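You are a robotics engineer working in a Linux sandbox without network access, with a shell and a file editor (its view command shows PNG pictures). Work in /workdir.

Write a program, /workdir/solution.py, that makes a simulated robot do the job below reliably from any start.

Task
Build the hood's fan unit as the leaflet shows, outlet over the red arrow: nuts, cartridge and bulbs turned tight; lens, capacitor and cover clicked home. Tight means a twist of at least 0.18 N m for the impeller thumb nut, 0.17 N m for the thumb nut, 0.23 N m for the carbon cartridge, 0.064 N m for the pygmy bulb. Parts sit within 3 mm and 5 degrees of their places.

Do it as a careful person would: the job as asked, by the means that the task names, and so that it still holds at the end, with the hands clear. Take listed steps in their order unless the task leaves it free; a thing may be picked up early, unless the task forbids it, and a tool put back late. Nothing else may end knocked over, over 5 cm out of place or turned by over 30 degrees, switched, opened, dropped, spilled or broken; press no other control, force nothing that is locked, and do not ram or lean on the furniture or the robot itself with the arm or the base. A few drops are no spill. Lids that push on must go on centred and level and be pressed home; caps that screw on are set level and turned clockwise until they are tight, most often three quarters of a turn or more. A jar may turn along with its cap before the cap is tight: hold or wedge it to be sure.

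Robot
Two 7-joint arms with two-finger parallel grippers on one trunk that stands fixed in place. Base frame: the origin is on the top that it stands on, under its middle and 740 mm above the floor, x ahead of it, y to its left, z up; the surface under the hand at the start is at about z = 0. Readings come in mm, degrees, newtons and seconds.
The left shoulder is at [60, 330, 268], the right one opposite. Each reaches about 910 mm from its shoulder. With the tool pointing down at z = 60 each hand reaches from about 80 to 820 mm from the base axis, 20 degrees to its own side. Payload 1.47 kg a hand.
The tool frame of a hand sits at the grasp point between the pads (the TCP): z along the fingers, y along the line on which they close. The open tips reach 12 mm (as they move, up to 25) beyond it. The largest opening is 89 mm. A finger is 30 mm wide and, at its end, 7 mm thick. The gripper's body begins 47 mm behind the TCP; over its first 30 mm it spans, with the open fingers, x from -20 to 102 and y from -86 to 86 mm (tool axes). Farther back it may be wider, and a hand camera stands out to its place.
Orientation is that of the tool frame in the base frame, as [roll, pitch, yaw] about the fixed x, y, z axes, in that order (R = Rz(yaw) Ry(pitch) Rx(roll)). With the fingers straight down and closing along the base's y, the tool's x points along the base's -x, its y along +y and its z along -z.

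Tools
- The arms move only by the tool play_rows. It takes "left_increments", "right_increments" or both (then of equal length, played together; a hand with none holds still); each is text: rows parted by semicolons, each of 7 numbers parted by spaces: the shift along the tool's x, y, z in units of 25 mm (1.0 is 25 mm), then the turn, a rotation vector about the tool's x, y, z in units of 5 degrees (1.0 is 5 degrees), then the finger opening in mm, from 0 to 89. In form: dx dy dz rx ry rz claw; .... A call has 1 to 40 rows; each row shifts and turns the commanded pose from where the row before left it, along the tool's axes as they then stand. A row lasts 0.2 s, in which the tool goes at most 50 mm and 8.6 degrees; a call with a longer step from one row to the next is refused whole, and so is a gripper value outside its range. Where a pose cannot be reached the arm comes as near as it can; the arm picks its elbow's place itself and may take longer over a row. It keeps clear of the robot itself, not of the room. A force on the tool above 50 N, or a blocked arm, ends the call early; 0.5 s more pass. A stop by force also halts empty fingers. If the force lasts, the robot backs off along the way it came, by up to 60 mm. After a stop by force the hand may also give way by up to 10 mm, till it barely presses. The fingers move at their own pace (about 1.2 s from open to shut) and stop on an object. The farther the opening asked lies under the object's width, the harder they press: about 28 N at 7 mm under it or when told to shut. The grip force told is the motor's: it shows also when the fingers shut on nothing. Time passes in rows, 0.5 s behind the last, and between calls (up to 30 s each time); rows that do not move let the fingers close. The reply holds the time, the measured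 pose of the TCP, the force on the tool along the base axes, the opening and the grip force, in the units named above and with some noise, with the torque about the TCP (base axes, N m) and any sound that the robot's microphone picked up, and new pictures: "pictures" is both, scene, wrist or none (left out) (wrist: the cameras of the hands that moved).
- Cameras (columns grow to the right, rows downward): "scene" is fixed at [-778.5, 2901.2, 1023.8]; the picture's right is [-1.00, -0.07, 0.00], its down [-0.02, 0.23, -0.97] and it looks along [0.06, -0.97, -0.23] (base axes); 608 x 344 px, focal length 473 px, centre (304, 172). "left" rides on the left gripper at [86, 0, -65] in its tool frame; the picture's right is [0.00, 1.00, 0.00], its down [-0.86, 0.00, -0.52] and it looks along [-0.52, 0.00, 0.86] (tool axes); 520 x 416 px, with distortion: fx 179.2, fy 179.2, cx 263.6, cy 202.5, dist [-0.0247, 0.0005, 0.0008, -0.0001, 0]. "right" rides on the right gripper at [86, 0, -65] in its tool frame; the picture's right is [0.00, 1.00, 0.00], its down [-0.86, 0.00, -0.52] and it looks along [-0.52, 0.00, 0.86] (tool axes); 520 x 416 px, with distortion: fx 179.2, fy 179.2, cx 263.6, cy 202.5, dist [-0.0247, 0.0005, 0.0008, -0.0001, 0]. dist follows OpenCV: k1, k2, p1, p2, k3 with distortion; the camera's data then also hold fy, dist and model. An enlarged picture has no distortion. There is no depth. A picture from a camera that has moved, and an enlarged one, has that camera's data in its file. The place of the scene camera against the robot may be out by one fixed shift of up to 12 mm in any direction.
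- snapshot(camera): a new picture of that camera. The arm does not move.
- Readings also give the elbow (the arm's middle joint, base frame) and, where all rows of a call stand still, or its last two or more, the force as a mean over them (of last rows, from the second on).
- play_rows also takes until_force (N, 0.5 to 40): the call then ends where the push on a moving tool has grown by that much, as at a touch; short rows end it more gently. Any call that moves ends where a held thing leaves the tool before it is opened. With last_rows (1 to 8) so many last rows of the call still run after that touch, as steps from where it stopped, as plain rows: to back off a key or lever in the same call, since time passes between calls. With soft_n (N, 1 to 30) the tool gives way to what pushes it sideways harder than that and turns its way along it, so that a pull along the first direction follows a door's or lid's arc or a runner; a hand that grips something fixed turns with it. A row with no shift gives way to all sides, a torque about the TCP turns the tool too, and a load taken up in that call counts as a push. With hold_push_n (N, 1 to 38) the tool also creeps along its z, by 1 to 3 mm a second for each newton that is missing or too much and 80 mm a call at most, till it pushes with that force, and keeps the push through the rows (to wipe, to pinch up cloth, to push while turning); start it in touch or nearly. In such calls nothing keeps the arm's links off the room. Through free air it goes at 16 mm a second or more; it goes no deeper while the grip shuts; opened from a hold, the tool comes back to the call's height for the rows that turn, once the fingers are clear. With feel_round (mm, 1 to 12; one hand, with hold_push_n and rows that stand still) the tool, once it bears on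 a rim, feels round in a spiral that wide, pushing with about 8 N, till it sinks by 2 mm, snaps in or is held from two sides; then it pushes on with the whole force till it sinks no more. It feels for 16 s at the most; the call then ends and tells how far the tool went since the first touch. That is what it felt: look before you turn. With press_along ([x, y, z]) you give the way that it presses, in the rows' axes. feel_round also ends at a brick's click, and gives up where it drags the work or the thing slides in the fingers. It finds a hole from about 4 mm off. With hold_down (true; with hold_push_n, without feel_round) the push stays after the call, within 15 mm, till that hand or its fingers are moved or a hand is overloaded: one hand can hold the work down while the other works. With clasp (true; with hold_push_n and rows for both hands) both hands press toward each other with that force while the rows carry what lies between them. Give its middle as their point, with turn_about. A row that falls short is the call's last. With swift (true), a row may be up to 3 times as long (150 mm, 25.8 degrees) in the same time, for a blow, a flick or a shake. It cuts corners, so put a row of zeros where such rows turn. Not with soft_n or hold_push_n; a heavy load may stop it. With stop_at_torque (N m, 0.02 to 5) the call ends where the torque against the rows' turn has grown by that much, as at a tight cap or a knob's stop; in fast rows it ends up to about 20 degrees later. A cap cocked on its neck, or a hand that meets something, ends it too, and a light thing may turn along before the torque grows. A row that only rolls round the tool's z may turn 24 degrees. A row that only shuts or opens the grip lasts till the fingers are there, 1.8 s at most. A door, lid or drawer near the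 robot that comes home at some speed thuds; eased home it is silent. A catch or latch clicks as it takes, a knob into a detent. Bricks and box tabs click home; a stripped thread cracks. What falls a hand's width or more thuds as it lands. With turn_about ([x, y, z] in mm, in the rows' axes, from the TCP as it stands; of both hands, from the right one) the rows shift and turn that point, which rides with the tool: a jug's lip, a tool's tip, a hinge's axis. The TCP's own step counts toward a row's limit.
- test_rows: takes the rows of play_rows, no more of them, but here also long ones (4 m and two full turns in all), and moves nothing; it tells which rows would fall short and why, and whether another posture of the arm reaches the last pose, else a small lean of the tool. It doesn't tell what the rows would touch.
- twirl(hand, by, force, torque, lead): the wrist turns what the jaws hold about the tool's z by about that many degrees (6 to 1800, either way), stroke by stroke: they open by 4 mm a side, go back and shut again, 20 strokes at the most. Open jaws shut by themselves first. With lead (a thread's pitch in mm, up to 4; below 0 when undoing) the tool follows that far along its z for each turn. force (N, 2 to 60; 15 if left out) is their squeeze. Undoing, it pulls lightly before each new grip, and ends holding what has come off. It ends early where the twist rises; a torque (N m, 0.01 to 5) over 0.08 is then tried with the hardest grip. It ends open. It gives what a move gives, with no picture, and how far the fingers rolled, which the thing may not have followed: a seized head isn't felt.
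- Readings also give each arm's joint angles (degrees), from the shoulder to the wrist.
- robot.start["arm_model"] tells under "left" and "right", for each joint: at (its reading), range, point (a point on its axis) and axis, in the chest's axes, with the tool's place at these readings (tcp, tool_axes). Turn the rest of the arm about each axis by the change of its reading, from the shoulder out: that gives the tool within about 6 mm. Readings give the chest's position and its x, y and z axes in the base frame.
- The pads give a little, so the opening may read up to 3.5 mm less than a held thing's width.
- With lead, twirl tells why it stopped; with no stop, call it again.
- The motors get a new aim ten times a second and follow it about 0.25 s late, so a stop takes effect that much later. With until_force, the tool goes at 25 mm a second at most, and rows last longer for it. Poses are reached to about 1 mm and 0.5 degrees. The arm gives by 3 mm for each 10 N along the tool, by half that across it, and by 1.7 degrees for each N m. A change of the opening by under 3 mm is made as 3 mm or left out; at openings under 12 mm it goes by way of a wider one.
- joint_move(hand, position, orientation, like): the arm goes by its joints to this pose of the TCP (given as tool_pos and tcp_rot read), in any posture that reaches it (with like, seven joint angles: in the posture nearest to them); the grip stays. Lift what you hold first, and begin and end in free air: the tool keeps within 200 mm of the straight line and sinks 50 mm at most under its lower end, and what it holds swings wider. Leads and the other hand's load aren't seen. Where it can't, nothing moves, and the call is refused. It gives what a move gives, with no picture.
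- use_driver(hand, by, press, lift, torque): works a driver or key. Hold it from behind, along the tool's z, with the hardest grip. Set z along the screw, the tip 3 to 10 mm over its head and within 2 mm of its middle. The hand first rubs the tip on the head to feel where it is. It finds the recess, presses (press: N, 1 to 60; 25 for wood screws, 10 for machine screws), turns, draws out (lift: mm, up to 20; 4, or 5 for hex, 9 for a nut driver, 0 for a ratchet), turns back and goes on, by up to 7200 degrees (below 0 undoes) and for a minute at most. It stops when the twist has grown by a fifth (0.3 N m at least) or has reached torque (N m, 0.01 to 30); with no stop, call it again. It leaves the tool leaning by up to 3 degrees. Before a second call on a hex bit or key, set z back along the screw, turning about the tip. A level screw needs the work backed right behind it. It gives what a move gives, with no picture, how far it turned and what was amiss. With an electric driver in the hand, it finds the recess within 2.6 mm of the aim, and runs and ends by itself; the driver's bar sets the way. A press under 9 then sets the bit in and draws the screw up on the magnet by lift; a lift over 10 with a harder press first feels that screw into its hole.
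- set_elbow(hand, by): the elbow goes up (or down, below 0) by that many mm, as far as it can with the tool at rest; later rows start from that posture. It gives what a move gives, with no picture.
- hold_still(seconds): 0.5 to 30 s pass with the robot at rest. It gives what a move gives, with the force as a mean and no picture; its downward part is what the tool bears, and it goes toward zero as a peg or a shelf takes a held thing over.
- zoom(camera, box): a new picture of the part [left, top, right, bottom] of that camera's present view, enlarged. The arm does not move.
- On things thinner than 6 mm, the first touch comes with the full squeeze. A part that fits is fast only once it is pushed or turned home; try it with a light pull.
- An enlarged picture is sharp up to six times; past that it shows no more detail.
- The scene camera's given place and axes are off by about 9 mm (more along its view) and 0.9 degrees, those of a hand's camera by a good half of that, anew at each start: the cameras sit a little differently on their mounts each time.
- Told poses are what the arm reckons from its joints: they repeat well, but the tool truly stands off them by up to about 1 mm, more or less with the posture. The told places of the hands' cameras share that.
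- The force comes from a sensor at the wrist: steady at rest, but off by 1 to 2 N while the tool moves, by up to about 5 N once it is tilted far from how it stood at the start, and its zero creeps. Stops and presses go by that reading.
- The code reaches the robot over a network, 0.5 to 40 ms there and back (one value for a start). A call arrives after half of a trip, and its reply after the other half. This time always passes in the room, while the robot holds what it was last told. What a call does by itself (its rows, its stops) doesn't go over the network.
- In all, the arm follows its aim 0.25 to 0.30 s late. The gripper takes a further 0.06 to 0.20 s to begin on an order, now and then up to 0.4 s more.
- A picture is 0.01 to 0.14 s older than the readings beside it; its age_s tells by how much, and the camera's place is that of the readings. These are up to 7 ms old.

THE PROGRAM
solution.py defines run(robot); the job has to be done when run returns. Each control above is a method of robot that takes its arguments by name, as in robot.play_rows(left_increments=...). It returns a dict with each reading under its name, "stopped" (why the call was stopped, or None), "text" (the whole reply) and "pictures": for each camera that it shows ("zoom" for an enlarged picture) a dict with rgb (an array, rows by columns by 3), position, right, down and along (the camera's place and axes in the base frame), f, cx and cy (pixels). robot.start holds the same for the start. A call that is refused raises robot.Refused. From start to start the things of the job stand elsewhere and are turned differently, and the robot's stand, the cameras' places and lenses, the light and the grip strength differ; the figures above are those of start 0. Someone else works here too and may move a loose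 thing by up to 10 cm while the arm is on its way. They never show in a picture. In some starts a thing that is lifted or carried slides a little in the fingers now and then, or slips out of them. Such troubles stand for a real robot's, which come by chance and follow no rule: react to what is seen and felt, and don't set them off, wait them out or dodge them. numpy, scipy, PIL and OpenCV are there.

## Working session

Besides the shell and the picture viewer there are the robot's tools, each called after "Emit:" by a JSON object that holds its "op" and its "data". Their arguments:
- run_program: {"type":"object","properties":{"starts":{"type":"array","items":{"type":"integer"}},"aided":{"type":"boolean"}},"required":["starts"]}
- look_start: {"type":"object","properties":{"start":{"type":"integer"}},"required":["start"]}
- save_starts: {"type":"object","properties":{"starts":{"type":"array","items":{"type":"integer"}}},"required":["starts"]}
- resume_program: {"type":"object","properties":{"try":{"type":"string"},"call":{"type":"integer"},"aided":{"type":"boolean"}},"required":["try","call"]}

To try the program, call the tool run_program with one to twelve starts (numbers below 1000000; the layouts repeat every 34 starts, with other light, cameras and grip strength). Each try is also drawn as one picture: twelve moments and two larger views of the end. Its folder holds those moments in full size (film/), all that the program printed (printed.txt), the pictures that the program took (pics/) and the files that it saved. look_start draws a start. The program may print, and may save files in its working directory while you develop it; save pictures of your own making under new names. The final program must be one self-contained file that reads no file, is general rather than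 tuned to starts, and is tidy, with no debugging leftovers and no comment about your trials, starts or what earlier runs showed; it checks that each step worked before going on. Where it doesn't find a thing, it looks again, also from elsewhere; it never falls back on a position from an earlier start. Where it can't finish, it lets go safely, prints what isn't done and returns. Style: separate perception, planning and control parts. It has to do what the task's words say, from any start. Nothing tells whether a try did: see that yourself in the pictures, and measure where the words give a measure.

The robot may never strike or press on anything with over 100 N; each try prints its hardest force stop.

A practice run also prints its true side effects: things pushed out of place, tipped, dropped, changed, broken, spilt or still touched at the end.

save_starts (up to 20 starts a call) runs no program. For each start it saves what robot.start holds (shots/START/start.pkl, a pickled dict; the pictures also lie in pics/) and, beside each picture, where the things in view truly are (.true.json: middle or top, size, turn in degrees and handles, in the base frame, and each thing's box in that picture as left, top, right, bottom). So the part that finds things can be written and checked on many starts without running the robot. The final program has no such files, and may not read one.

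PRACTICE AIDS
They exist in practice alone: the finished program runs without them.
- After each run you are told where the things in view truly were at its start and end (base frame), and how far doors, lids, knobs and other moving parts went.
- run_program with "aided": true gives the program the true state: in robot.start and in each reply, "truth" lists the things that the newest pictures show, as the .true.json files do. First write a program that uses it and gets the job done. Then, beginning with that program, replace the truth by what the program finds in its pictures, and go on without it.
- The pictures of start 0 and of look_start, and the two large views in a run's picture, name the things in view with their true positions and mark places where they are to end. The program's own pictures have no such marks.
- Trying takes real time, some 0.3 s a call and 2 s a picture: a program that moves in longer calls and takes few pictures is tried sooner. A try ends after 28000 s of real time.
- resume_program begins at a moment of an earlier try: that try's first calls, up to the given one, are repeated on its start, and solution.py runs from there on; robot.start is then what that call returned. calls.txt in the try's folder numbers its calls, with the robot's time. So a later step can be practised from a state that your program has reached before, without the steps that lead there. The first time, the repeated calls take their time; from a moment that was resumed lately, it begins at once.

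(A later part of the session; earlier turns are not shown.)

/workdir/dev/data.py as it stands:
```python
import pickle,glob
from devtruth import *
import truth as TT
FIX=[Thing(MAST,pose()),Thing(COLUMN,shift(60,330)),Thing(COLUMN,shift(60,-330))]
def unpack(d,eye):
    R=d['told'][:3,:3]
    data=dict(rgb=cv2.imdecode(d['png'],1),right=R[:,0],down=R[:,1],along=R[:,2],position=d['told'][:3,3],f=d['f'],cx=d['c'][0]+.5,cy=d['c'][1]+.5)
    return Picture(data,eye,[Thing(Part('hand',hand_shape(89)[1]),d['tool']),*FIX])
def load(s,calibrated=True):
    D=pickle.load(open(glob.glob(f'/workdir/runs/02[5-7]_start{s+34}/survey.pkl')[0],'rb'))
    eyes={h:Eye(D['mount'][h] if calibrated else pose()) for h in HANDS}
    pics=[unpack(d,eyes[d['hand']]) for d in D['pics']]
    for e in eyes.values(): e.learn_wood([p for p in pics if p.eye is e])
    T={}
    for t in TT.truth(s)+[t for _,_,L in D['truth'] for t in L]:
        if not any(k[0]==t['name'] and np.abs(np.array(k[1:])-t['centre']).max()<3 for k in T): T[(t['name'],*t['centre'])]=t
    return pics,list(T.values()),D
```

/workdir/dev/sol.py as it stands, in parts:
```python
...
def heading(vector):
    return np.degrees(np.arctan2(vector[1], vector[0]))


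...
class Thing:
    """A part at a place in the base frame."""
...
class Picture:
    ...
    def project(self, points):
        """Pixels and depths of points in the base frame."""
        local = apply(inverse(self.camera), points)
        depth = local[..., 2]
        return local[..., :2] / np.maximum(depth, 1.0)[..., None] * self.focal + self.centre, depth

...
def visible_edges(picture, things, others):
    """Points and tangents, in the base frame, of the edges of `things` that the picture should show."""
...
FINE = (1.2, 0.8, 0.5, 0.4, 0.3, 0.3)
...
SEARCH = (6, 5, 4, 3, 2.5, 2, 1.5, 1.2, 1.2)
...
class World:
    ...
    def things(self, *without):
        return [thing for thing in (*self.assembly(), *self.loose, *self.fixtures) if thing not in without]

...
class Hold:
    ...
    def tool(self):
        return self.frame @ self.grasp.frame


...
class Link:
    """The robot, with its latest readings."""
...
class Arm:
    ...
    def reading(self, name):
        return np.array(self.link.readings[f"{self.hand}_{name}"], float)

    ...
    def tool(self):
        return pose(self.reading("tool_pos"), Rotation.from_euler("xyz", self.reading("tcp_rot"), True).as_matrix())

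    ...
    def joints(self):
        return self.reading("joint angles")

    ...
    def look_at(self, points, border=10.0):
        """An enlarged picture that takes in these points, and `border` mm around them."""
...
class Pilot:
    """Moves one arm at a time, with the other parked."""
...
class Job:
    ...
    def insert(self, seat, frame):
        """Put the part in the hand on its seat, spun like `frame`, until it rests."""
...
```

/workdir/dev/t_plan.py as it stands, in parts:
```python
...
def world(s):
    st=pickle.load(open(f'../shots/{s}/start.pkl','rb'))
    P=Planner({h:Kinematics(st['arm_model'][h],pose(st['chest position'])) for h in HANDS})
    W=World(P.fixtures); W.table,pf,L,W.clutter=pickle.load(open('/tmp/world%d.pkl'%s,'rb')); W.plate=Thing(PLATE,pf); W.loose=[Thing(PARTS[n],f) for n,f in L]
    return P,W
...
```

```bash
cd /workdir && cat src/f_control.py dev/dbg.py dev/build.py dev/t_plan.py dev/ed.py dev/pr.sh
```

```text
# =============================================================================
# Control: one arm, its gripper and its camera
# =============================================================================

class Trouble(Exception):
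    """A step did not go as it should."""


class Link:
    """The robot, with its latest readings."""

    def __init__(self, robot):
        self.robot, self.readings = robot, robot.start

    def call(self, tool, **arguments):
        try:
            reply = getattr(self.robot, tool)(**arguments)
        except self.robot.Refused as refusal:
            raise Trouble(f"{tool} was refused: {refusal}") from None
        if "left_tool_pos" in reply:
            self.readings = reply
        return reply


ROW_SHIFT, ROW_TURN, MOST_ROWS = 25.0, 5.0, 40


class Arm:
    def __init__(self, link, hand):
        self.link, self.hand = link, hand
        start = link.readings
        chest = pose(start["chest position"], np.array(start["chest axes"]).T)
        self.kinematics = Kinematics(start["arm_model"][hand], chest)
        lens = start["pictures"][hand]
        self.focal, self.centre = lens["f"], np.array([lens["cx"], lens["cy"]])
        self.size = np.array(np.shape(lens["rgb"])[1::-1])
        self.eye, self.blinds = Eye(), []
        self.aim = self.tool        # the commanded pose
        self.grip = FULL_OPENING    # the commanded opening
        self.heard = False          # whether something has clicked

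    def reading(self, name):
        return np.array(self.link.readings[f"{self.hand}_{name}"], float)

    @property
    def tool(self):
        return pose(self.reading("tool_pos"), Rotation.from_euler("xyz", self.reading("tcp_rot"), True).as_matrix())

    @property
    def joints(self):
        return self.reading("joint angles")

    @property
    def width(self):
        return float(self.reading("width"))

    def rows(self, path, step, turn_step):
        """Rows along a path of poses, each at most `step` mm and `turn_step` degrees long."""
        knots = [self.aim, *path]
        turns = [rotation_vector(inverse(a) @ b) for a, b in zip(knots, knots[1:])]
        places = np.array([knot[:3, 3] for knot in knots])
        lengths = np.maximum(np.linalg.norm(np.diff(places, axis=0), axis=1) / step,
                             np.linalg.norm(turns, axis=1) / turn_step)
        marks = np.r_[0, np.cumsum(lengths + 1e-6)]
        rows, before = [], self.aim
        for mark in np.linspace(0, marks[-1], int(marks[-1] - 1e-3) + 2)[1:]:
            i = min(np.searchsorted(marks, mark) - 1, len(turns) - 1)
            share = (mark - marks[i]) / (marks[i + 1] - marks[i])
            after = pose(places[i] + share * (places[i + 1] - places[i]),
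                         (knots[i] @ twist(np.r_[0, 0, 0, share * turns[i]]))[:3, :3])
            change, before = inverse(before) @ after, after
            rows.append(np.r_[change[:3, 3] / ROW_SHIFT, rotation_vector(change) / ROW_TURN])
        return rows

    def increments(self, rows):
        text = ";".join(" ".join(f"{value:.6f}" for value in (*row, self.grip)) for row in rows)
        return {f"{self.hand}_increments": text}

    def play(self, rows, **options):
        """Play rows; returns the last reply."""
        for first in range(0, len(rows), MOST_ROWS):
            batch = rows[first:first + MOST_ROWS]
            reply = self.link.call("play_rows", **self.increments(batch), **options)
            self.heard |= "snap" in reply["text"] or "click" in reply["text"]
            for row in batch:
                self.aim = self.aim @ twist(np.r_[row[:3] * ROW_SHIFT, row[3:] * ROW_TURN])
            if reply["stopped"] or "out of reach" in reply["text"] or "hold_push_n" in options:
                self.aim = self.tool
                break
        return reply

    def move(self, *path, step=42.0, turn_step=8.0, still=1, **options):
        return self.play(self.rows(path, step, turn_step) + [np.zeros(6)] * still, **options)

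    def go(self, *path, **options):
        """A move through free air, which has to arrive."""
        reply = self.move(*path, **options)
        if reply["stopped"] or np.linalg.norm(self.tool[:3, 3] - path[-1][:3, 3]) > 6:
            raise Trouble(f"the {self.hand} arm did not get through: {reply['stopped'] or 'out of reach'}")

    def reaches(self, *path):
        rows = self.rows(path, 42.0, 8.0)
        stretch = 1 + len(rows) // MOST_ROWS
        reply = self.link.call("test_rows", **self.increments(self.rows(path, 42.0 * stretch, 8.0 * stretch)))
        return "short by" not in reply["text"]

    def jump(self, tool):
        """Go by the joints, into the easiest posture. Returns whether there was a way."""
        joints = self.kinematics.postures([tool])[0][0]
        angles = Rotation.from_matrix(tool[:3, :3]).as_euler("xyz", degrees=True)
        try:
            reply = self.link.call("joint_move", hand=self.hand, position=tool[:3, 3].tolist(),
                                   orientation=angles.tolist(), like=joints.tolist())
        except Trouble:
            return False
        self.aim = tool
        if reply["stopped"]:
            self.aim = self.tool
            raise Trouble(f"the {self.hand} arm was stopped: {reply['stopped']}")
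        return True

    def settle(self, tool):
        """Come to a pose as closely as the arm's steps allow."""
        self.go(tool, step=20.0)
        for _ in range(2):
            error = tool[:3, 3] - self.tool[:3, 3]
            if np.abs(error[:2]).max() < 0.62 and abs(error[2]) < 0.9:
                break
            self.go(pose(np.where(np.abs(error) > 0.55, error, 0)) @ self.aim)
        self.aim = tool

        self.grip = float(np.clip(opening, 0, FULL_OPENING))
        return self.play([np.zeros(6)] * 2)

    def holding(self):
        """Whether something keeps the fingers from the opening asked."""
        return self.width > self.grip + 1.5

    def twist(self):
        return self.reading("ft_torque")[2]

    def roll(self, angle, pitch=0.0, pace=23.5, still=0, **options):
        """Turn about the tool's z, following a thread of this pitch."""
        count = int(abs(angle) / pace) + 1
        row = np.r_[0, 0, pitch * angle / 360 / ROW_SHIFT, 0, 0, angle / ROW_TURN] / count
        return self.play([row] * count + [np.zeros(6)] * still, **options)

    def lower(self, height, force, step=2.5):
        """Go straight down to this height, or until the push has grown by `force`."""
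        return self.move(shift(z=height - self.tool[2, 3]) @ self.aim, step=step, until_force=force, still=0)

    def feel_round(self, width):
        """Feel for a hole below what the hand holds."""
        down = -self.aim[2, :3]
        return self.play([np.zeros(6)] * 3, hold_push_n=8, feel_round=width, press_along=down.tolist())

    def picture(self, box):
        reply = self.link.call("zoom", camera=self.hand, box=[float(value) for value in box])
        hand = Thing(Part("hand", hand_shape(round(self.width))[1]), self.tool)
        return Picture(reply["pictures"]["zoom"], self.eye, [hand, *self.blinds])

    def look_at(self, points, border=10.0):
        """An enlarged picture that takes in these points, and `border` mm around them."""
        local = apply(inverse(self.tool @ CAMERA @ self.eye.mount), points)
        depth = np.maximum(local[:, 2:], 30)
        slant = local[:, :2] / depth
        low = np.maximum(self.centre + self.focal * (slant - border / depth).min(0), 0)
        high = np.minimum(self.centre + self.focal * (slant + border / depth).max(0), self.size)
        half = self.size / 2 * np.clip(((high - low) / self.size).max(), 1 / 6, 1)
        middle = np.clip((low + high) / 2, half, self.size - half)
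        return self.picture([*(middle - half), *(middle + half)])

    def tiles(self):
        """Four enlarged pictures of all that the camera sees ahead of the hand."""
        step = 0.32 * self.size
        corners = [np.array([self.centre[0] + i * step[0], j * step[1]]) for i in (-1, 0) for j in (0, 1)]
        return [self.picture([*corner, *(corner + step)]) for corner in corners]
import sol, pickle, os
from devtruth import *
np.set_printoptions(precision=2,suppress=True,linewidth=200)
N=[0]; CALLS=[0]
def log(*a):
    print('[%d]'%CALLS[0],*[round(float(x),2) if isinstance(x,(float,np.floating)) else x for x in a],flush=True)
sol.log=log
_fit=sol.fit_edges
def draw(p,things,others,motion):
    im=(255*(p.rgb[...,::-1]/255.)**0.7).astype(np.uint8).copy()
    pts,_=sol.visible_edges(p,[Thing(t.part,motion@t.frame) for t in things],others)
    for u,v in p.project(pts)[0]: im[int(v+.5),int(u+.5)]=(0,255,0)
    return im[::-1,::-1]
def fit(pictures,things,pivot,freedom,spreads=FINE,others=(),**k):
    f=_fit(pictures,things,pivot,freedom,spreads,others,**k)
    if SAVE[0]:
        for p in pictures:
            N[0]+=1; cv2.imwrite('f%03d_c%d_%s.jpg'%(N[0],CALLS[0],things[0].part.name.replace(' ','')),draw(p,things,others,f.motion),[1,92])
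    return f
SAVE=[True]
sol.fit_edges=fit
_call=sol.Link.call
TRUTH={}
def call(self,tool,**k):
    CALLS[0]+=1
    r=_call(self,tool,**k)
    if r.get('truth'): self.truth=r['truth']
    return r
sol.Link.call=call
def extra(r): return [x for x in r['text'].split('\n') if not x.startswith(('left_','right_','chest','clock','truth'))]
def from_truth(job,items):
    for t in items:
        th=thing(t)
        if th is None: continue
        if th.part is PLATE:
            if job.plate is None: job.plate=th
            continue
        if job.plate is not None and np.abs(apply(inverse(job.plate.frame),th.middle)[:2]/[150,125]).max()<1: continue
        old=[o for o in job.loose if o.part is th.part and np.linalg.norm(o.middle-th.middle)<12]
        if not old: job.loose.append(th)
def _ids():
    d={'P'+k:v for k,v in vars(sol).items() if isinstance(v,sol.Part)}
    d.update({'S'+s.name:s for s in sol.STEPS})
    for k,p in list(d.items()):
        if isinstance(p,sol.Part): d.update({k+'g%d'%i:g for i,g in enumerate(p.grasps)})
    return d
def save(job,*more):
    ids={id(v):k for k,v in _ids().items()}; ids[id(job.link.robot)]='robot'
    class P(pickle.Pickler):
        def persistent_id(self,o): return ids.get(id(o))
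    r=job.link.readings; job.link.readings={k:v for k,v in r.items() if k!='pictures'}
    P(open('state_%d.pkl'%CALLS[0],'wb')).dump((job,*more)); job.link.readings=r
def restore(robot,run,call):
    import glob
    ids=_ids(); ids['robot']=robot
    class U(pickle.Unpickler):
        def persistent_load(self,k): return ids[k]
    CALLS[0]=call
    return U(open(glob.glob('/workdir/runs/%03d_*/state_%d.pkl'%(run,call))[0],'rb')).load()
def show(arm,tag,r=None):
    log(tag,'t',arm.link.readings['clock'],arm.tool[:3,3],'yaw',heading(arm.tool[:2,0]),'F',arm.reading('ft_force'),'T',arm.link.readings[arm.hand+'_ft_torque'],'w',arm.width,arm.reading('grasp_force'),'j7',arm.joints[6],*(extra(r) if r else []))
def snap(arm,points,border,name):
    p=arm.look_at(points,border); cv2.imwrite('s_c%d_%s.jpg'%(CALLS[0],name),(255*(p.rgb[::-1,::-1,::-1]/255.)**0.7).astype(np.uint8)); return p
def fresh(robot,call=0):
    if 'left' not in robot.start['pictures']: robot.start['pictures']=pickle.load(open('/workdir/shots/0/start.pkl','rb'))['pictures']
    CALLS[0]=call
    return sol.Job(robot)
import glob,sys
s=''.join(open(f).read() for f in sorted(glob.glob('/workdir/src/?_*.py')))
open('/workdir/dev/sol.py','w').write(s)
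if 'final' in sys.argv: open('/workdir/solution.py','w').write(s)
import time,pickle,sys,sol
from devtruth import *
np.set_printoptions(precision=0,suppress=True,linewidth=180)
PARTS={p.name:p for p in vars(sol).values() if isinstance(p,Part)}
def world(s):
    st=pickle.load(open(f'../shots/{s}/start.pkl','rb'))
    P=Planner({h:Kinematics(st['arm_model'][h],pose(st['chest position'])) for h in HANDS})
    W=World(P.fixtures); W.table,pf,L,W.clutter=pickle.load(open('/tmp/world%d.pkl'%s,'rb')); W.plate=Thing(PLATE,pf); W.loose=[Thing(PARTS[n],f) for n,f in L]
    return P,W
if __name__=='__main__':
  for s in map(int,sys.argv[1:]):
    P,W=world(s); t0=time.time(); line=[]
    for h in HANDS:
        sw=P.calibration_sweep(h,W.plate,World.room(W,*W.loose))
        if not sw or sw.last-sw.first<230: line.append('CAL %s %s'%(h,sw and (sw.first,sw.last)))
    for seat in STEPS:
        goal=W.plate.frame@seat.frame; out=[]
        th=min([t for t in W.loose if t.part is seat.part],key=lambda t:np.linalg.norm(t.middle-goal[:3,3])); worst=0
        for k in range(5):
            r=P.transfer(th,goal,seat.entry+15,W.room(th))
            if not r: out.append('NONE at %s'%th.middle); worst=99; break
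            a,b,fin=r; out.append('%s%d %.0f,%.0f'%(a.hand[0],seat.part.grasps.index(a.grasp),a.cost,b.cost)); worst=max(worst,a.cost,b.cost)
            if fin: break
            th.frame=b.frame
        if seat.thread:
            g=seat.part.grasps[0]; sws=[P.sweep(h,goal@g.frame,g.width+SLACK,W.room(th),40) for h in HANDS]
            wd=max([x.last-x.first for x in sws if x],default=0)
            if wd<(100 if seat.part is BULB else 220): out.append('SWEEP %d'%wd); worst=99
        if worst>11 or len(out)>1: line.append('%s: %s'%(seat.name,' > '.join(out)))
        W.loose.remove(th); W.mounted[seat]=seat.frame
    print(s,'%.0fs'%(time.time()-t0),' | '.join(line),flush=True)
class F:
    def __init__(s,p): s.p='/workdir/'+p; s.s=open(s.p).read()
    def __enter__(s): return s
    def __exit__(s,t,*a):
        if t is None: open(s.p,'w').write(s.s)
    def rep(s,a,b):
        assert s.s.count(a)==1,(s.s.count(a),a)
        s.s=s.s.replace(a,b)
    def cut(s,a,b,new):
        assert s.s.count(a)==1,(s.s.count(a),a)
        i=s.s.index(a); j=s.s.index(b,i) if b else len(s.s); s.s=s.s[:i]+new+s.s[j:]
#!/bin/bash
sed -e 's/\(right\|left\) joints allow a turn about the tool.s z of: \[[^]]*\]//' -e 's/the commanded pose .*\(got\|one\)//' -e 's/(\(right\|left\) hand)//' -e 's/  */ /g' -e 's/the force on the tool changed by as much as was asked/FORCE/' /workdir/runs/$1/printed.txt | cut -c1-${2:-230}
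```

```bash
cd /workdir && cat src/h_job.py
```

```text
# =============================================================================
# Control: getting about and looking round
# =============================================================================

def log(*a):
    pass


class Pilot:
    """Moves one arm at a time, with the other parked."""

    def __init__(self, robot):
        link = Link(robot)
        self.arms = {hand: Arm(link, hand) for hand in HANDS}
        self.planner = Planner({hand: arm.kinematics for hand, arm in self.arms.items()})
        self.world = World(self.planner.fixtures)
        self.parked = set()
        for arm in self.arms.values():
            arm.blinds = self.planner.fixtures

    def glide(self, arm, tool, load=None):
        """Go by rows, in the present posture. Returns whether there was a way."""
        body = hand_outline(round(arm.grip))[1]
        if load:
            body = np.r_[body, apply(load.held, thinned(load.thing.part.shape.surface, 10))]
        path = self.planner.route(arm.hand, arm.aim, arm.joints, tool, body, self.world.room(load and load.thing))
        if path is None or not arm.reaches(*path):
            log("no glide", path is None)
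            return False
        arm.go(*path, step=35 if load else 45)
        return True

    def rise(self, arm, load=None):
        above = self.planner.clear_above(arm.hand, arm.aim)
        if np.linalg.norm(above[:3, 3] - arm.aim[:3, 3]) > 20 and not self.glide(arm, above, load):
            arm.move(shift(z=above[2, 3] - arm.aim[2, 3]) @ arm.aim, above)

    def swing(self, arm, tool):
        """Go by the joints from one high pose to another."""
        side = SIDE[arm.hand]
        if not (arm.jump(tool) or any(arm.jump(shift(x, side * y, 340) @ downward(side * 45)) and arm.jump(tool)
                                      for x, y in ((330, 560), (400, 200)))):
            raise Trouble(f"the {arm.hand} arm found no way")

    def travel(self, arm, tool, load=None):
        """Take the hand over everything to a pose."""
        self.rise(arm, load)
        self.swing(arm, self.planner.clear_above(arm.hand, tool))
        if not self.glide(arm, tool, load):
            raise Trouble(f"the {arm.hand} arm found no way down")

    def park(self, arm):
        if arm.hand not in self.parked:
            self.rise(arm)
            self.swing(arm, parking(arm.hand))
            self.parked.add(arm.hand)

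    def use(self, hand):
        """The arm of this hand, with the other out of its way."""
        for other in self.arms.values():
            if other.hand != hand:
                self.park(other)
        self.parked.discard(hand)
        return self.arms[hand]

    def survey(self, x, stops):
        """Pictures of the whole table."""
        pictures = []
        for hand, ys in stops.items():
            arm = self.use(hand)
            arm.grip = FULL_OPENING
            self.rise(arm)
            self.swing(arm, viewpoint(hand, x, ys[0]))
            for y in ys:
                arm.go(viewpoint(hand, x, y))
                pictures += arm.tiles()
            arm.eye.learn_wood([picture for picture in pictures if picture.eye is arm.eye])
        return pictures

    def calibrate(self, hand):
        """Find how a camera sits on its mount, from views of the plate."""
        arm, plate = self.use(hand), self.world.plate
        sweep = self.planner.calibration_sweep(hand, plate, self.world.room())
        if sweep is None:
            raise Trouble(f"the {hand} hand can't get over the plate")
        views = [sweep.tool @ turn(Z, roll) for roll in np.linspace(max(sweep.first, -120), min(sweep.last, 120), 4)]
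        self.travel(arm, shift(z=110) @ views[0])
        pictures = [arm.look_at(plate.surface())]
        for view in views:
            arm.go(view)
            pictures += arm.tiles()
        fit = fit_edges(pictures, [plate], plate.frame, [7, 7, 0.5, 0.1, 0.1, 2], (10, 10, 8, 8, *COARSE),
                        mount_freedom=np.array([5, 5, 5, 0.6, 0.6, 0.6]))
        log("mount", hand, sweep.first, sweep.last, arm.eye.mount[:3, 3], rotation_vector(arm.eye.mount), fit.support)
        plate.frame = fit.motion @ plate.frame
        return fit.support > 0.5

    def take_stock(self):
        """Find the plate, calibrate the cameras on it, and find everything else."""
        pictures = []
        for x, stops in SURVEYS:
            pictures += self.survey(x, stops)
            if self.world.plate is None:
                self.world.find_plate(pictures)
                if self.world.plate and not all(self.calibrate(hand) for hand in HANDS):
                    self.world.plate = None
            if self.world.plate:
                self.world.review(pictures)
                if not any(part.grasps for part in self.world.missing()):
                    return
        if self.world.plate is None:
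            raise Trouble("the plate wasn't found")

    def views(self, target, offsets, count):
        """Take a hand to the easiest few of the places at which its camera has these offsets from `target`."""
        for _, hand, tool in self.planner.lookouts(target, target + np.array(offsets), self.world.room())[:count]:
            arm = self.use(hand)
            arm.grip = FULL_OPENING
            if not self.glide(arm, tool):
                self.travel(arm, tool)
            yield arm

    def look_round(self, place, part):
        """Look afresh at the table round a place, and at all of it if that leaves the part missing."""
        pictures = []
        for arm in self.views(place * [1, 1, 0], [(*polar(110, angle), 370) for angle in range(0, 360, 72)], 3):
            pictures += arm.tiles()
            self.world.review(pictures, place)
            if part not in self.world.missing():
                return
        for x, stops in SURVEYS:
            self.world.review(self.survey(x, stops))
            if part not in self.world.missing():
                return

    def find_top(self, thing):
        """Look at the ends of a thing, and turn its pose over if its top is at the other one."""
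        axis, evidence = thing.frame[:3, 2], 0.0
        angles = range(0, 360, 60) if abs(axis[2]) > 0.9 else heading(axis) + np.array([0, 180, 25, 205, -25, 155])
        for arm in self.views(thing.middle, [(*polar(175, angle), 230) for angle in angles], 3):
            picture = arm.look_at(thing.surface(), 20)
            if self.world.confirm([picture], thing, 4, COARSE) is False:
                raise Trouble(f"the {thing.part.name} isn't where it was")
            evidence += uprightness(picture, thing, self.world.things(thing))
            log("ends", thing.part.name, end_hues(picture, thing, self.world.things(thing)), evidence)
            if abs(evidence) > 0.7:
                break
        if evidence < 0:
            thing.frame = thing.frame @ shift(z=thing.part.shape.high[2]) @ turn(X, 180)


# =============================================================================
# Control: the job
# =============================================================================

LOOK_HEIGHT = 85.0    # over a grasp
TWIST_MARGIN = 0.085  # N m over what is asked
ATTEMPTS = 7          # for each step


@dataclass
class Load:
    """A part in a hand."""
    arm: Arm
    thing: Thing
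    hold: Hold          # how and where it was taken
    held: np.ndarray    # the part in the tool frame

    def follow(self):
        self.thing.frame = self.arm.tool @ self.held

    def tool_for(self, frame):
        return frame @ inverse(self.held)


class Job:
    def __init__(self, robot):
        self.pilot = Pilot(robot)
        self.world, self.planner = self.pilot.world, self.pilot.planner
        self.load = None
        self.place = np.zeros(3)   # where the hand last had to do with a part
        self.right_way_up = []     # things whose ends have been told apart

    # ---- handling a part

    def pick(self, thing, hold):
        arm, grasp, part = self.pilot.use(hold.hand), hold.grasp, thing.part
        thing.frame, arm.grip = hold.frame, grasp.opening
        self.pilot.travel(arm, shift(z=LOOK_HEIGHT) @ hold.tool)
        tips = apply(hold.tool, [0, 0, finger_reach(grasp.width)])[2]
        for doubt, spreads, height in ((5, COARSE, min(thing.surface()[:, 2].max() - tips + 12, 55)), (2, (3, 2, 1.5, *FINE), 0)):
            if self.world.confirm([arm.look_at(thing.surface(), 2 * doubt + 6)], thing, doubt, spreads) is False:
                raise Trouble(f"the {part.name} isn't where it was")
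            tool = thing.frame @ grasp.frame
            if self.world.room(thing).hand_gap(tool, grasp.opening) < 0.3:
                raise Trouble(f"there is no room round the {part.name}")
            if height:
                arm.settle(shift(z=height) @ tool)
        if np.linalg.norm(tool[:2, 3] - arm.tool[:2, 3]) > 1.2:
            arm.settle(shift(z=arm.aim[2, 3] - tool[2, 3]) @ tool)
        arm.lower(tool[2, 3], 6, step=5)
        if arm.tool[2, 3] - tool[2, 3] > 3.5:
            raise Trouble(f"the fingers met something above the {part.name}")
        arm.set_grip(grasp.width - part.squeeze)
        log("gripped", arm.tool[:3, 3] - tool[:3, 3], arm.width, grasp.width, arm.reading("grasp_force"), arm.reading("ft_force"))
        if not arm.holding() or arm.width > grasp.width + 3:
            arm.set_grip(grasp.opening)
            raise Trouble(f"the fingers missed the {part.name}")
        self.world.confirm([arm.look_at(thing.surface(), 9)], thing, 1.5, (2, 1.5, *FINE))
        hold.frame = thing.frame
        self.load = Load(arm, thing, hold, inverse(arm.tool) @ thing.frame)
        arm.go(shift(z=30) @ arm.aim, step=12)

    def carry(self, frame):
        """Take the part in the hand to a pose. Returns a picture of it there, from which its hold is measured anew."""
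        load = self.load
        arm, thing, tool = load.arm, load.thing, load.tool_for(frame)
        if not self.pilot.glide(arm, tool, load):
            self.pilot.travel(arm, tool, load)
        if not arm.holding():
            raise Trouble(f"the {thing.part.name} slipped out")
        load.follow()
        picture = arm.look_at(thing.surface(), 14)
        for freedom, spreads in (([0.7, 0.3, 1.5, 0.7, 2.5, 0.7], (3, 2.5, 2, 1.5, *FINE)), ([4, 0.4, 6, 1, 10, 1], (10, 8, *COARSE))):
            fit = fit_edges([picture], [thing], arm.tool, freedom, spreads, self.world.things(thing))
            change = inverse(arm.tool) @ fit.motion @ arm.tool
            log("in hand", change[:3, 3], rotation_vector(change), fit.support, fit.points)
            if fit.support > 0.5:
                thing.frame = fit.motion @ thing.frame
                break
        load.held = inverse(arm.tool) @ thing.frame
        return picture

    def let_go(self):
        arm = self.load.arm
        arm.set_grip(self.load.hold.grasp.opening)
        self.load = None
        arm.go(shift(z=60) @ arm.aim, step=20)

    def set_down(self, frame):
        load = self.load
        self.carry(shift(z=15) @ frame)
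        tool = load.tool_for(frame)
        load.arm.go(shift(z=7) @ tool)
        load.arm.lower(tool[2, 3] - 5, 3, step=2)
        log("set down", load.arm.tool[2, 3] - tool[2, 3])
        load.thing.frame, self.place = frame, frame[:3, 3]
        self.let_go()

    def insert(self, seat, frame):
        """Put the part in the hand on its seat, spun like `frame`, until it rests."""
        load, plate = self.load, self.world.plate
        arm, spin = load.arm, inverse(plate.frame @ seat.frame) @ frame
        for attempt in range(3):
            close = self.carry(shift(z=seat.entry + 12) @ plate.frame @ seat.frame @ spin)
            self.place = load.thing.middle
            fit = fit_edges([close, arm.look_at(plate.surface(), 0)], self.world.assembly(), plate.frame,
                            [2, 2, 1, 0, 0, 0.8], (3, 2, 1.5, *FINE), [load.thing])
            log("plate", apply(fit.motion, frame[:3, 3]) - frame[:3, 3], rotation_vector(fit.motion), fit.support, fit.points)
            if fit.support < 0.4:
                raise Trouble("the plate isn't where it was")
            plate.frame = fit.motion @ plate.frame
            tool = load.tool_for(plate.frame @ seat.frame @ spin)
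            arm.settle(shift(z=seat.entry + 4) @ tool)
            for force, feel in ((4, 0), (8, 0), (8, 3 + 2 * attempt)):
                if feel:
                    arm.feel_round(feel)
                arm.lower(tool[2, 3] - 3, force)
                log("pushed", force, feel, arm.tool[:3, 3] - tool[:3, 3], arm.reading("ft_force"))
                if not arm.holding():
                    raise Trouble(f"the {seat.part.name} slipped out")
                if arm.tool[2, 3] - tool[2, 3] < seat.gap + 1.8:
                    load.follow()
                    return
            arm.go(shift(z=seat.entry + 12 + tool[2, 3] - arm.aim[2, 3]) @ arm.aim, step=8)
        raise Trouble(f"the {seat.name} doesn't go in")

    def click(self, seat):
        """Press the part in the hand home. Returns whether it was heard to click."""
        arm = self.load.arm
        for force in (12, 28):
            reply = arm.lower(arm.tool[2, 3] - seat.gap - force / 2.5, force, step=2)
            log("click", force, arm.tool[:3, 3], arm.reading("ft_force"), reply["stopped"], "heard" in reply["text"])
            if arm.heard:
                break
        return arm.heard

    def screw(self, seat):
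        """Turn the part in the hand until it is tight. Returns whether it got so."""
        load, thread, part = self.load, seat.thread, seat.part
        arm, thing, grasp = load.arm, load.thing, part.grasps[0]
        goal, room = self.world.plate.frame @ seat.frame, self.world.room(thing)
        thing.frame = pose(thing.frame[:3, 3]) @ turn(Z, heading(thing.frame[:2, 0]))
        sweeps = [self.planner.sweep(hand, goal @ grasp.frame, grasp.width + SLACK, room, 40) for hand in HANDS]
        sweep = min(filter(None, sweeps), key=lambda sweep: sweep.cost + 3 * (sweep.hand != arm.hand), default=None)
        if sweep is None:
            raise Trouble(f"there is no room to turn the {seat.name}")
        log("sweep", sweep.hand, sweep.first, sweep.last, sweep.cost)

        def next_grip():
            tool = pose(thing.frame[:3, 3] - goal[:3, 3]) @ sweep.tool
            roll = sweep.first + (sweep.roll(thing.frame @ grasp.frame) - sweep.first) % (360 / len(part.symmetry))
            return tool @ turn(Z, sweep.first if part.symmetry is ROUND else roll)

        if sweep.hand != arm.hand or arm.aim[2, 2] > -0.99 or not sweep.first <= sweep.roll(arm.aim) <= sweep.last:
            self.let_go()
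            arm = self.pilot.use(sweep.hand)
            arm.grip = grasp.opening
            if not self.pilot.glide(arm, shift(z=45) @ next_grip()):
                self.pilot.travel(arm, shift(z=45) @ next_grip())
            self.measure(arm, thing)
            arm.settle(shift(z=35) @ next_grip())
            arm.lower(next_grip()[2, 3], 6, step=5)
            arm.set_grip(grasp.width - part.squeeze)
        self.load = None

        zeros, twists, snug, steps = [arm.twist()], [], False, 0
        for _ in range(100):
            start = sweep.roll(arm.aim)
            if sweep.last - start < 8:
                arm.set_grip(grasp.width + SLACK)
                zeros.append(arm.twist())
                self.measure(arm, thing)
                arm.roll(sweep.roll(next_grip()) - start)
                arm.go(next_grip(), still=0)
                arm.set_grip(grasp.width - part.squeeze)
                log("stroke", thing.frame[:3, 3] - goal[:3, 3], arm.width, zeros[-1])
                continue
            if snug:
                arm.roll(thread.step, still=2)
                twists.append(arm.twist() - np.median(zeros))
                snug, steps = len(twists) < 3 or max(twists[-3:]) > 0.035 + 0.1 * thread.twist, steps + 1
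            else:
                reply = arm.roll(sweep.last - start, thread.pitch, thread.pace, stop_at_torque=thread.snug)
                snug, twists = bool(reply["stopped"]), [arm.twist() - np.median(zeros)] if reply["stopped"] else [0.0]
            log("turned", sweep.roll(arm.tool) - start, snug, twists[-1], arm.reading("ft_force"))
            thing.frame = thing.frame @ turn(Z, start - sweep.roll(arm.aim))
            slipping = len(twists) > 15 and np.median(twists[-12:]) > 1.05 * thread.twist
            if twists[-1] > thread.twist + TWIST_MARGIN or slipping or steps > 50:
                break
        arm.set_grip(grasp.width + SLACK)
        arm.go(shift(z=60) @ arm.aim, step=20)
        return arm, twists[-1] > thread.twist + TWIST_MARGIN or slipping

    def measure(self, arm, thing):
        """Measure the height of a part on its guide. Returns the fit."""
        fit = fit_edges([arm.look_at(thing.surface(), 12)], [thing], thing.frame, [0.4, 0.4, 3, 0, 0, 0],
                        (3, 2, 1.5, *FINE), self.world.things(thing))
        if fit.support > 0.36:
            thing.frame = fit.motion @ thing.frame
        return fit

    # ---- the steps

    def attempt(self, seat):
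        """Move a part on toward its seat. Returns whether it is fitted."""
        goal = self.world.plate.frame @ seat.frame
        things = [thing for thing in self.world.loose if thing.part is seat.part]
        if not things:
            raise Trouble(f"the {seat.part.name} wasn't found")
        for thing in sorted(things, key=lambda thing: np.linalg.norm(thing.middle - goal[:3, 3])):
            self.place = thing.middle
            if seat.part.ends_alike and thing not in self.right_way_up:
                self.pilot.find_top(thing)
                self.right_way_up.append(thing)
            plan = self.planner.transfer(thing, goal, seat.entry + 15, self.world.room(thing))
            if plan:
                break
        else:
            raise Trouble(f"there is no way to take the {seat.part.name}")
        taking, placing, final = plan
        log("==", seat.name, taking.hand, seat.part.grasps.index(taking.grasp), taking.cost, placing.cost, final)
        self.pick(thing, taking)
        if not final:
            self.set_down(placing.frame)
            return False
        arm = self.load.arm
        arm.heard = False
        self.insert(seat, placing.frame)
        fast = True
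        if seat.thread:
            arm, fast = self.screw(seat)
        else:
            if seat.clicks:
                fast = arm.heard or self.click(seat)
            self.let_go()
        goal = self.world.plate.frame @ seat.frame
        thing.frame = goal @ turn(Z, heading(thing.frame[:2, 0]) - heading(goal[:2, 0]))
        fit = self.measure(arm, thing)
        log("fitted", seat.name, fast, thing.frame[:3, 3] - goal[:3, 3], fit.support, fit.points)
        self.world.loose.remove(thing)
        self.world.mounted[seat] = seat.frame @ turn(Z, heading(thing.frame[:2, 0]) - heading(goal[:2, 0]))
        return True

    def recover(self, part):
        """Put down what is held, and look afresh."""
        load = self.load
        if load and load.arm.holding():
            self.set_down(load.hold.frame)
        elif load:
            self.place = load.arm.tool[:3, 3]
            self.world.loose.remove(load.thing)
            self.load = None
        self.pilot.look_round(self.place, part)

    def fit(self, seat):
        for _ in range(ATTEMPTS):
            try:
                if self.attempt(seat):
                    return
            except Trouble as trouble:
                print(f"{seat.name}: {trouble}; looking again")
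                self.recover(seat.part)
        raise Trouble(f"the {seat.name} couldn't be fitted")

    def run(self):
        try:
            self.pilot.take_stock()
            for seat in STEPS:
                self.fit(seat)
        except Trouble as trouble:
            print(f"Gave up: {trouble}")
        for arm in self.pilot.arms.values():
            self.pilot.park(arm)
        undone = [seat.name for seat in STEPS if seat not in self.world.mounted]
        print("Not done: " + ", ".join(undone) if undone else "The fan unit is built.")


def run(robot):
    Job(robot).run()
```

```bash
cd /workdir && cat /tmp/pa.txt /tmp/pb.txt | grep -E "^(12|13|14|15|16|29|30|31|32|33) "; cat dev/devtruth.py | head -40; cat dev/t_det.py; free -m; nproc
```

```text
29 99s bulb 1: l14 4,4 > r3 1,1 | bulb 2: r9 1,1 > r3 1,1 | lens: r14 1,1 > r23 3,3
from sol import *
NAMES={'fan plate':PLATE,'rubber grommet':GROMMET,'fan motor':MOTOR,'impeller':IMPELLER,'impeller thumb nut':IMPELLER_NUT,'fan housing':HOUSING,'fan guard':GUARD,'thumb nut':THUMB_NUT,'carbon cartridge':CARTRIDGE,'pygmy bulb':BULB,'lamp lens':LENS,'capacitor':CAPACITOR,'terminal cover':COVER,'bulb holder':HOLDER,'leaflet':LEAFLET}
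def thing(t):
    p=NAMES.get(t['name'])
    if p is None: return None
    R=turn(Z,t['yaw'])
    mid=np.array([0,0,t['size'][2]/2.])
    if p is MOTOR: mid[1]=9
    if p is HOUSING: mid[:2]=1,6.3
    if t['tilt']>45:
        if p in (BULB,LENS): R=R@turn(Y,-90)
        else: R=R@turn(Y,90)
    F=pose(t['centre'])@R@pose(-mid)
    return Thing(p,F)
from data import *
import sys,time,sol
np.set_printoptions(precision=1,suppress=True,linewidth=200)
LOG=[]
sol.log=lambda *a: LOG.append(a)
for s in map(int,sys.argv[1:]):
    t0=time.time(); pics,T,D=load(s,False); true=[t for t in map(thing,T) if t]; LOG.clear()
    W=World(FIX); W.find_plate(pics); P=[t for t in true if t.part is PLATE][0]
    out='plate %s %.1f |'%((W.plate.frame-P.frame)[:2,3],wrap(heading(W.plate.frame[:2,0])-heading(P.frame[:2,0])))
    for p in pics: p.eye.mount=D['mount'][[d['hand'] for d in D['pics']][pics.index(p)]]
    locate(pics,W.plate,5,SEARCH)
    W.review(pics)
    for t in true:
        if t.part is not PLATE and not any(o.part is t.part and np.linalg.norm(o.middle-t.middle)<(18 if t.part is MOTOR else 10) for o in W.loose): out+=' MISS %s %s'%(t.part.name,t.middle)
    out+=' missing %s'%{p.name:n for p,n in W.missing().items()}
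    c=W.clutter[W.clutter[:,2]==42]; near=c[np.abs(c[:,1]-P.frame[1,3])<520]
    out+=' clutter %d near %d %s'%(len(c),len(near),near[::max(1,len(near)//2)][:2,:2].astype(int).tolist())
    for t in W.loose:
        if t.part.ends_alike:
            tt=[x for x in true if x.part is t.part]
            if tt and tt[0].frame[:3,2]@t.frame[:3,2]<0: t.frame=t.frame@shift(z=t.part.shape.high[2])@turn(X,180)
    pickle.dump((W.table,W.plate.frame,[(t.part.name,t.frame) for t in W.loose],W.clutter),open('/tmp/world%d.pkl'%s,'wb'))
    print(s,'%.0fs'%(time.time()-t0),out,flush=True)
               total        used        free      shared  buff/cache   available
Mem:            3984         458        3257          13         494        3526
Swap:              0           0           0
2
```

```bash
cd /workdir && pkill -f t_plan.py; cat > dev/dbg.py <<'EOF'
import os
os.environ['OMP_NUM_THREADS']='1'
import sol, pickle, time, resource, traceback
from devtruth import *
np.set_printoptions(precision=2,suppress=True,linewidth=200)
N=[0]; CALLS=[0]; CLOCK=[0]; T0=time.time()
def log(*a):
    print('[%d %.0f]'%(CALLS[0],CLOCK[0]),*[round(float(x),3) if isinstance(x,(float,np.floating)) else x for x in a],flush=True)
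sol.log=log
_fit=sol.fit_edges
def draw(p,things,others,motion):
    im=(255*(p.rgb[...,::-1]/255.)**0.7).astype(np.uint8).copy()
    pts,_=sol.visible_edges(p,[Thing(t.part,motion@t.frame) for t in things],others)
    for u,v in p.project(pts)[0]: im[int(v+.5),int(u+.5)]=(0,255,0)
    return im[::-1,::-1]
def fit(pictures,things,pivot,freedom,spreads=FINE,others=(),**k):
    f=_fit(pictures,things,pivot,freedom,spreads,others,**k)
    if SAVE[0] and len(pictures)<=2 and spreads is not SEARCH:
        for p in pictures:
            N[0]+=1; cv2.imwrite('f_c%04d_%03d_%s.jpg'%(CALLS[0],N[0],things[0].part.name.replace(' ','')),draw(p,things,others,f.motion),[1,88])
    return f
SAVE=[True]
sol.fit_edges=fit
_call=sol.Link.call
def call(self,tool,**k):
    CALLS[0]+=1
    try: r=_call(self,tool,**k)
    except sol.Trouble as e:
        log('REFUSED',str(e)[:200]); raise
    CLOCK[0]=r.get('clock',CLOCK[0])
    if r.get('truth'): self.truth=r['truth']
    h=[x for x in r['text'].split('\n') if 'heard' in x]
    if h: log('HEARD',h)
    s=r.get('stopped')
    if s and 'as much as was asked' not in s and 'torque' not in s and 'twist' not in s: log('STOPPED',s)
    return r
sol.Link.call=call
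def extra(r): return [x for x in r['text'].split('\n') if not x.startswith(('left_','right_','chest','clock','truth'))]
def _ids():
    d={'P'+k:v for k,v in vars(sol).items() if isinstance(v,sol.Part)}
    d.update({'S'+s.name:s for s in sol.STEPS})
    for k,p in list(d.items()):
        if isinstance(p,sol.Part): d.update({k+'g%d'%i:g for i,g in enumerate(p.grasps)})
    return d
def link(job): return job.pilot.arms['left'].link
def save(job):
    L=link(job); ids={id(v):k for k,v in _ids().items()}; ids[id(L.robot)]='robot'
    class P(pickle.Pickler):
        def persistent_id(self,o): return ids.get(id(o))
    r=L.readings; L.readings={k:v for k,v in r.items() if k!='pictures'}
    P(open('state_%d.pkl'%CALLS[0],'wb')).dump(job); L.readings=r
def restore(robot,run,call):
    import glob
    ids=_ids(); ids['robot']=robot
    class U(pickle.Unpickler):
        def persistent_load(self,k): return ids[k]
    CALLS[0]=call
    return U(open(glob.glob('/workdir/runs/%03d_*/state_%d.pkl'%(run,call))[0],'rb')).load()
def show(arm,tag,r=None):
    log(tag,'t',arm.link.readings['clock'],arm.tool[:3,3],'yaw',heading(arm.tool[:2,0]),'F',arm.reading('ft_force'),'T',arm.link.readings[arm.hand+'_ft_torque'],'w',arm.width,arm.reading('grasp_force'),'j7',arm.joints[6],*(extra(r) if r else []))
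def snap(arm,points,border,name):
    p=arm.look_at(points,border); cv2.imwrite('s_c%d_%s.jpg'%(CALLS[0],name),(255*(p.rgb[::-1,::-1,::-1]/255.)**0.7).astype(np.uint8)); return p
_jfit=sol.Job.fit
UNTIL=[None]
class Enough(Exception): pass
def jfit(self,seat):
    if seat in self.world.mounted: return
    if seat.name==UNTIL[0]: raise Enough()
    save(self); log('#### SAVED before',seat.name,'real %.0f cpu %.0f mem %d'%(time.time()-T0,time.process_time(),resource.getrusage(0).ru_maxrss/1024))
    return _jfit(self,seat)
sol.Job.fit=jfit
def full(robot,until=None):
    UNTIL[0]=until
    try: sol.run(robot)
    except Enough: pass
    except Exception: print(traceback.format_exc())
    log('END real %.0f cpu %.0f mem %d'%(time.time()-T0,time.process_time(),resource.getrusage(0).ru_maxrss/1024))
def resume(robot,run,call,until=None):
    UNTIL[0]=until
    job=restore(robot,run,call); job.pilot.take_stock=lambda:None
    _s=save
    try:
        sol.Pilot.take_stock=lambda self:None; del job.pilot.take_stock
        job.run()
    except Enough: pass
    except Exception: print(traceback.format_exc())
    log('END real %.0f cpu %.0f mem %d'%(time.time()-T0,time.process_time(),resource.getrusage(0).ru_maxrss/1024))
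EOF
cat > solution.py <<'EOF'
import sys
sys.path.insert(0,'/workdir/dev')
from dbg import *
def run(robot):
    full(robot)
EOF
python dev/build.py && cd dev && OMP_NUM_THREADS=1 python -c "import dbg"
```

```text
(no output)
```

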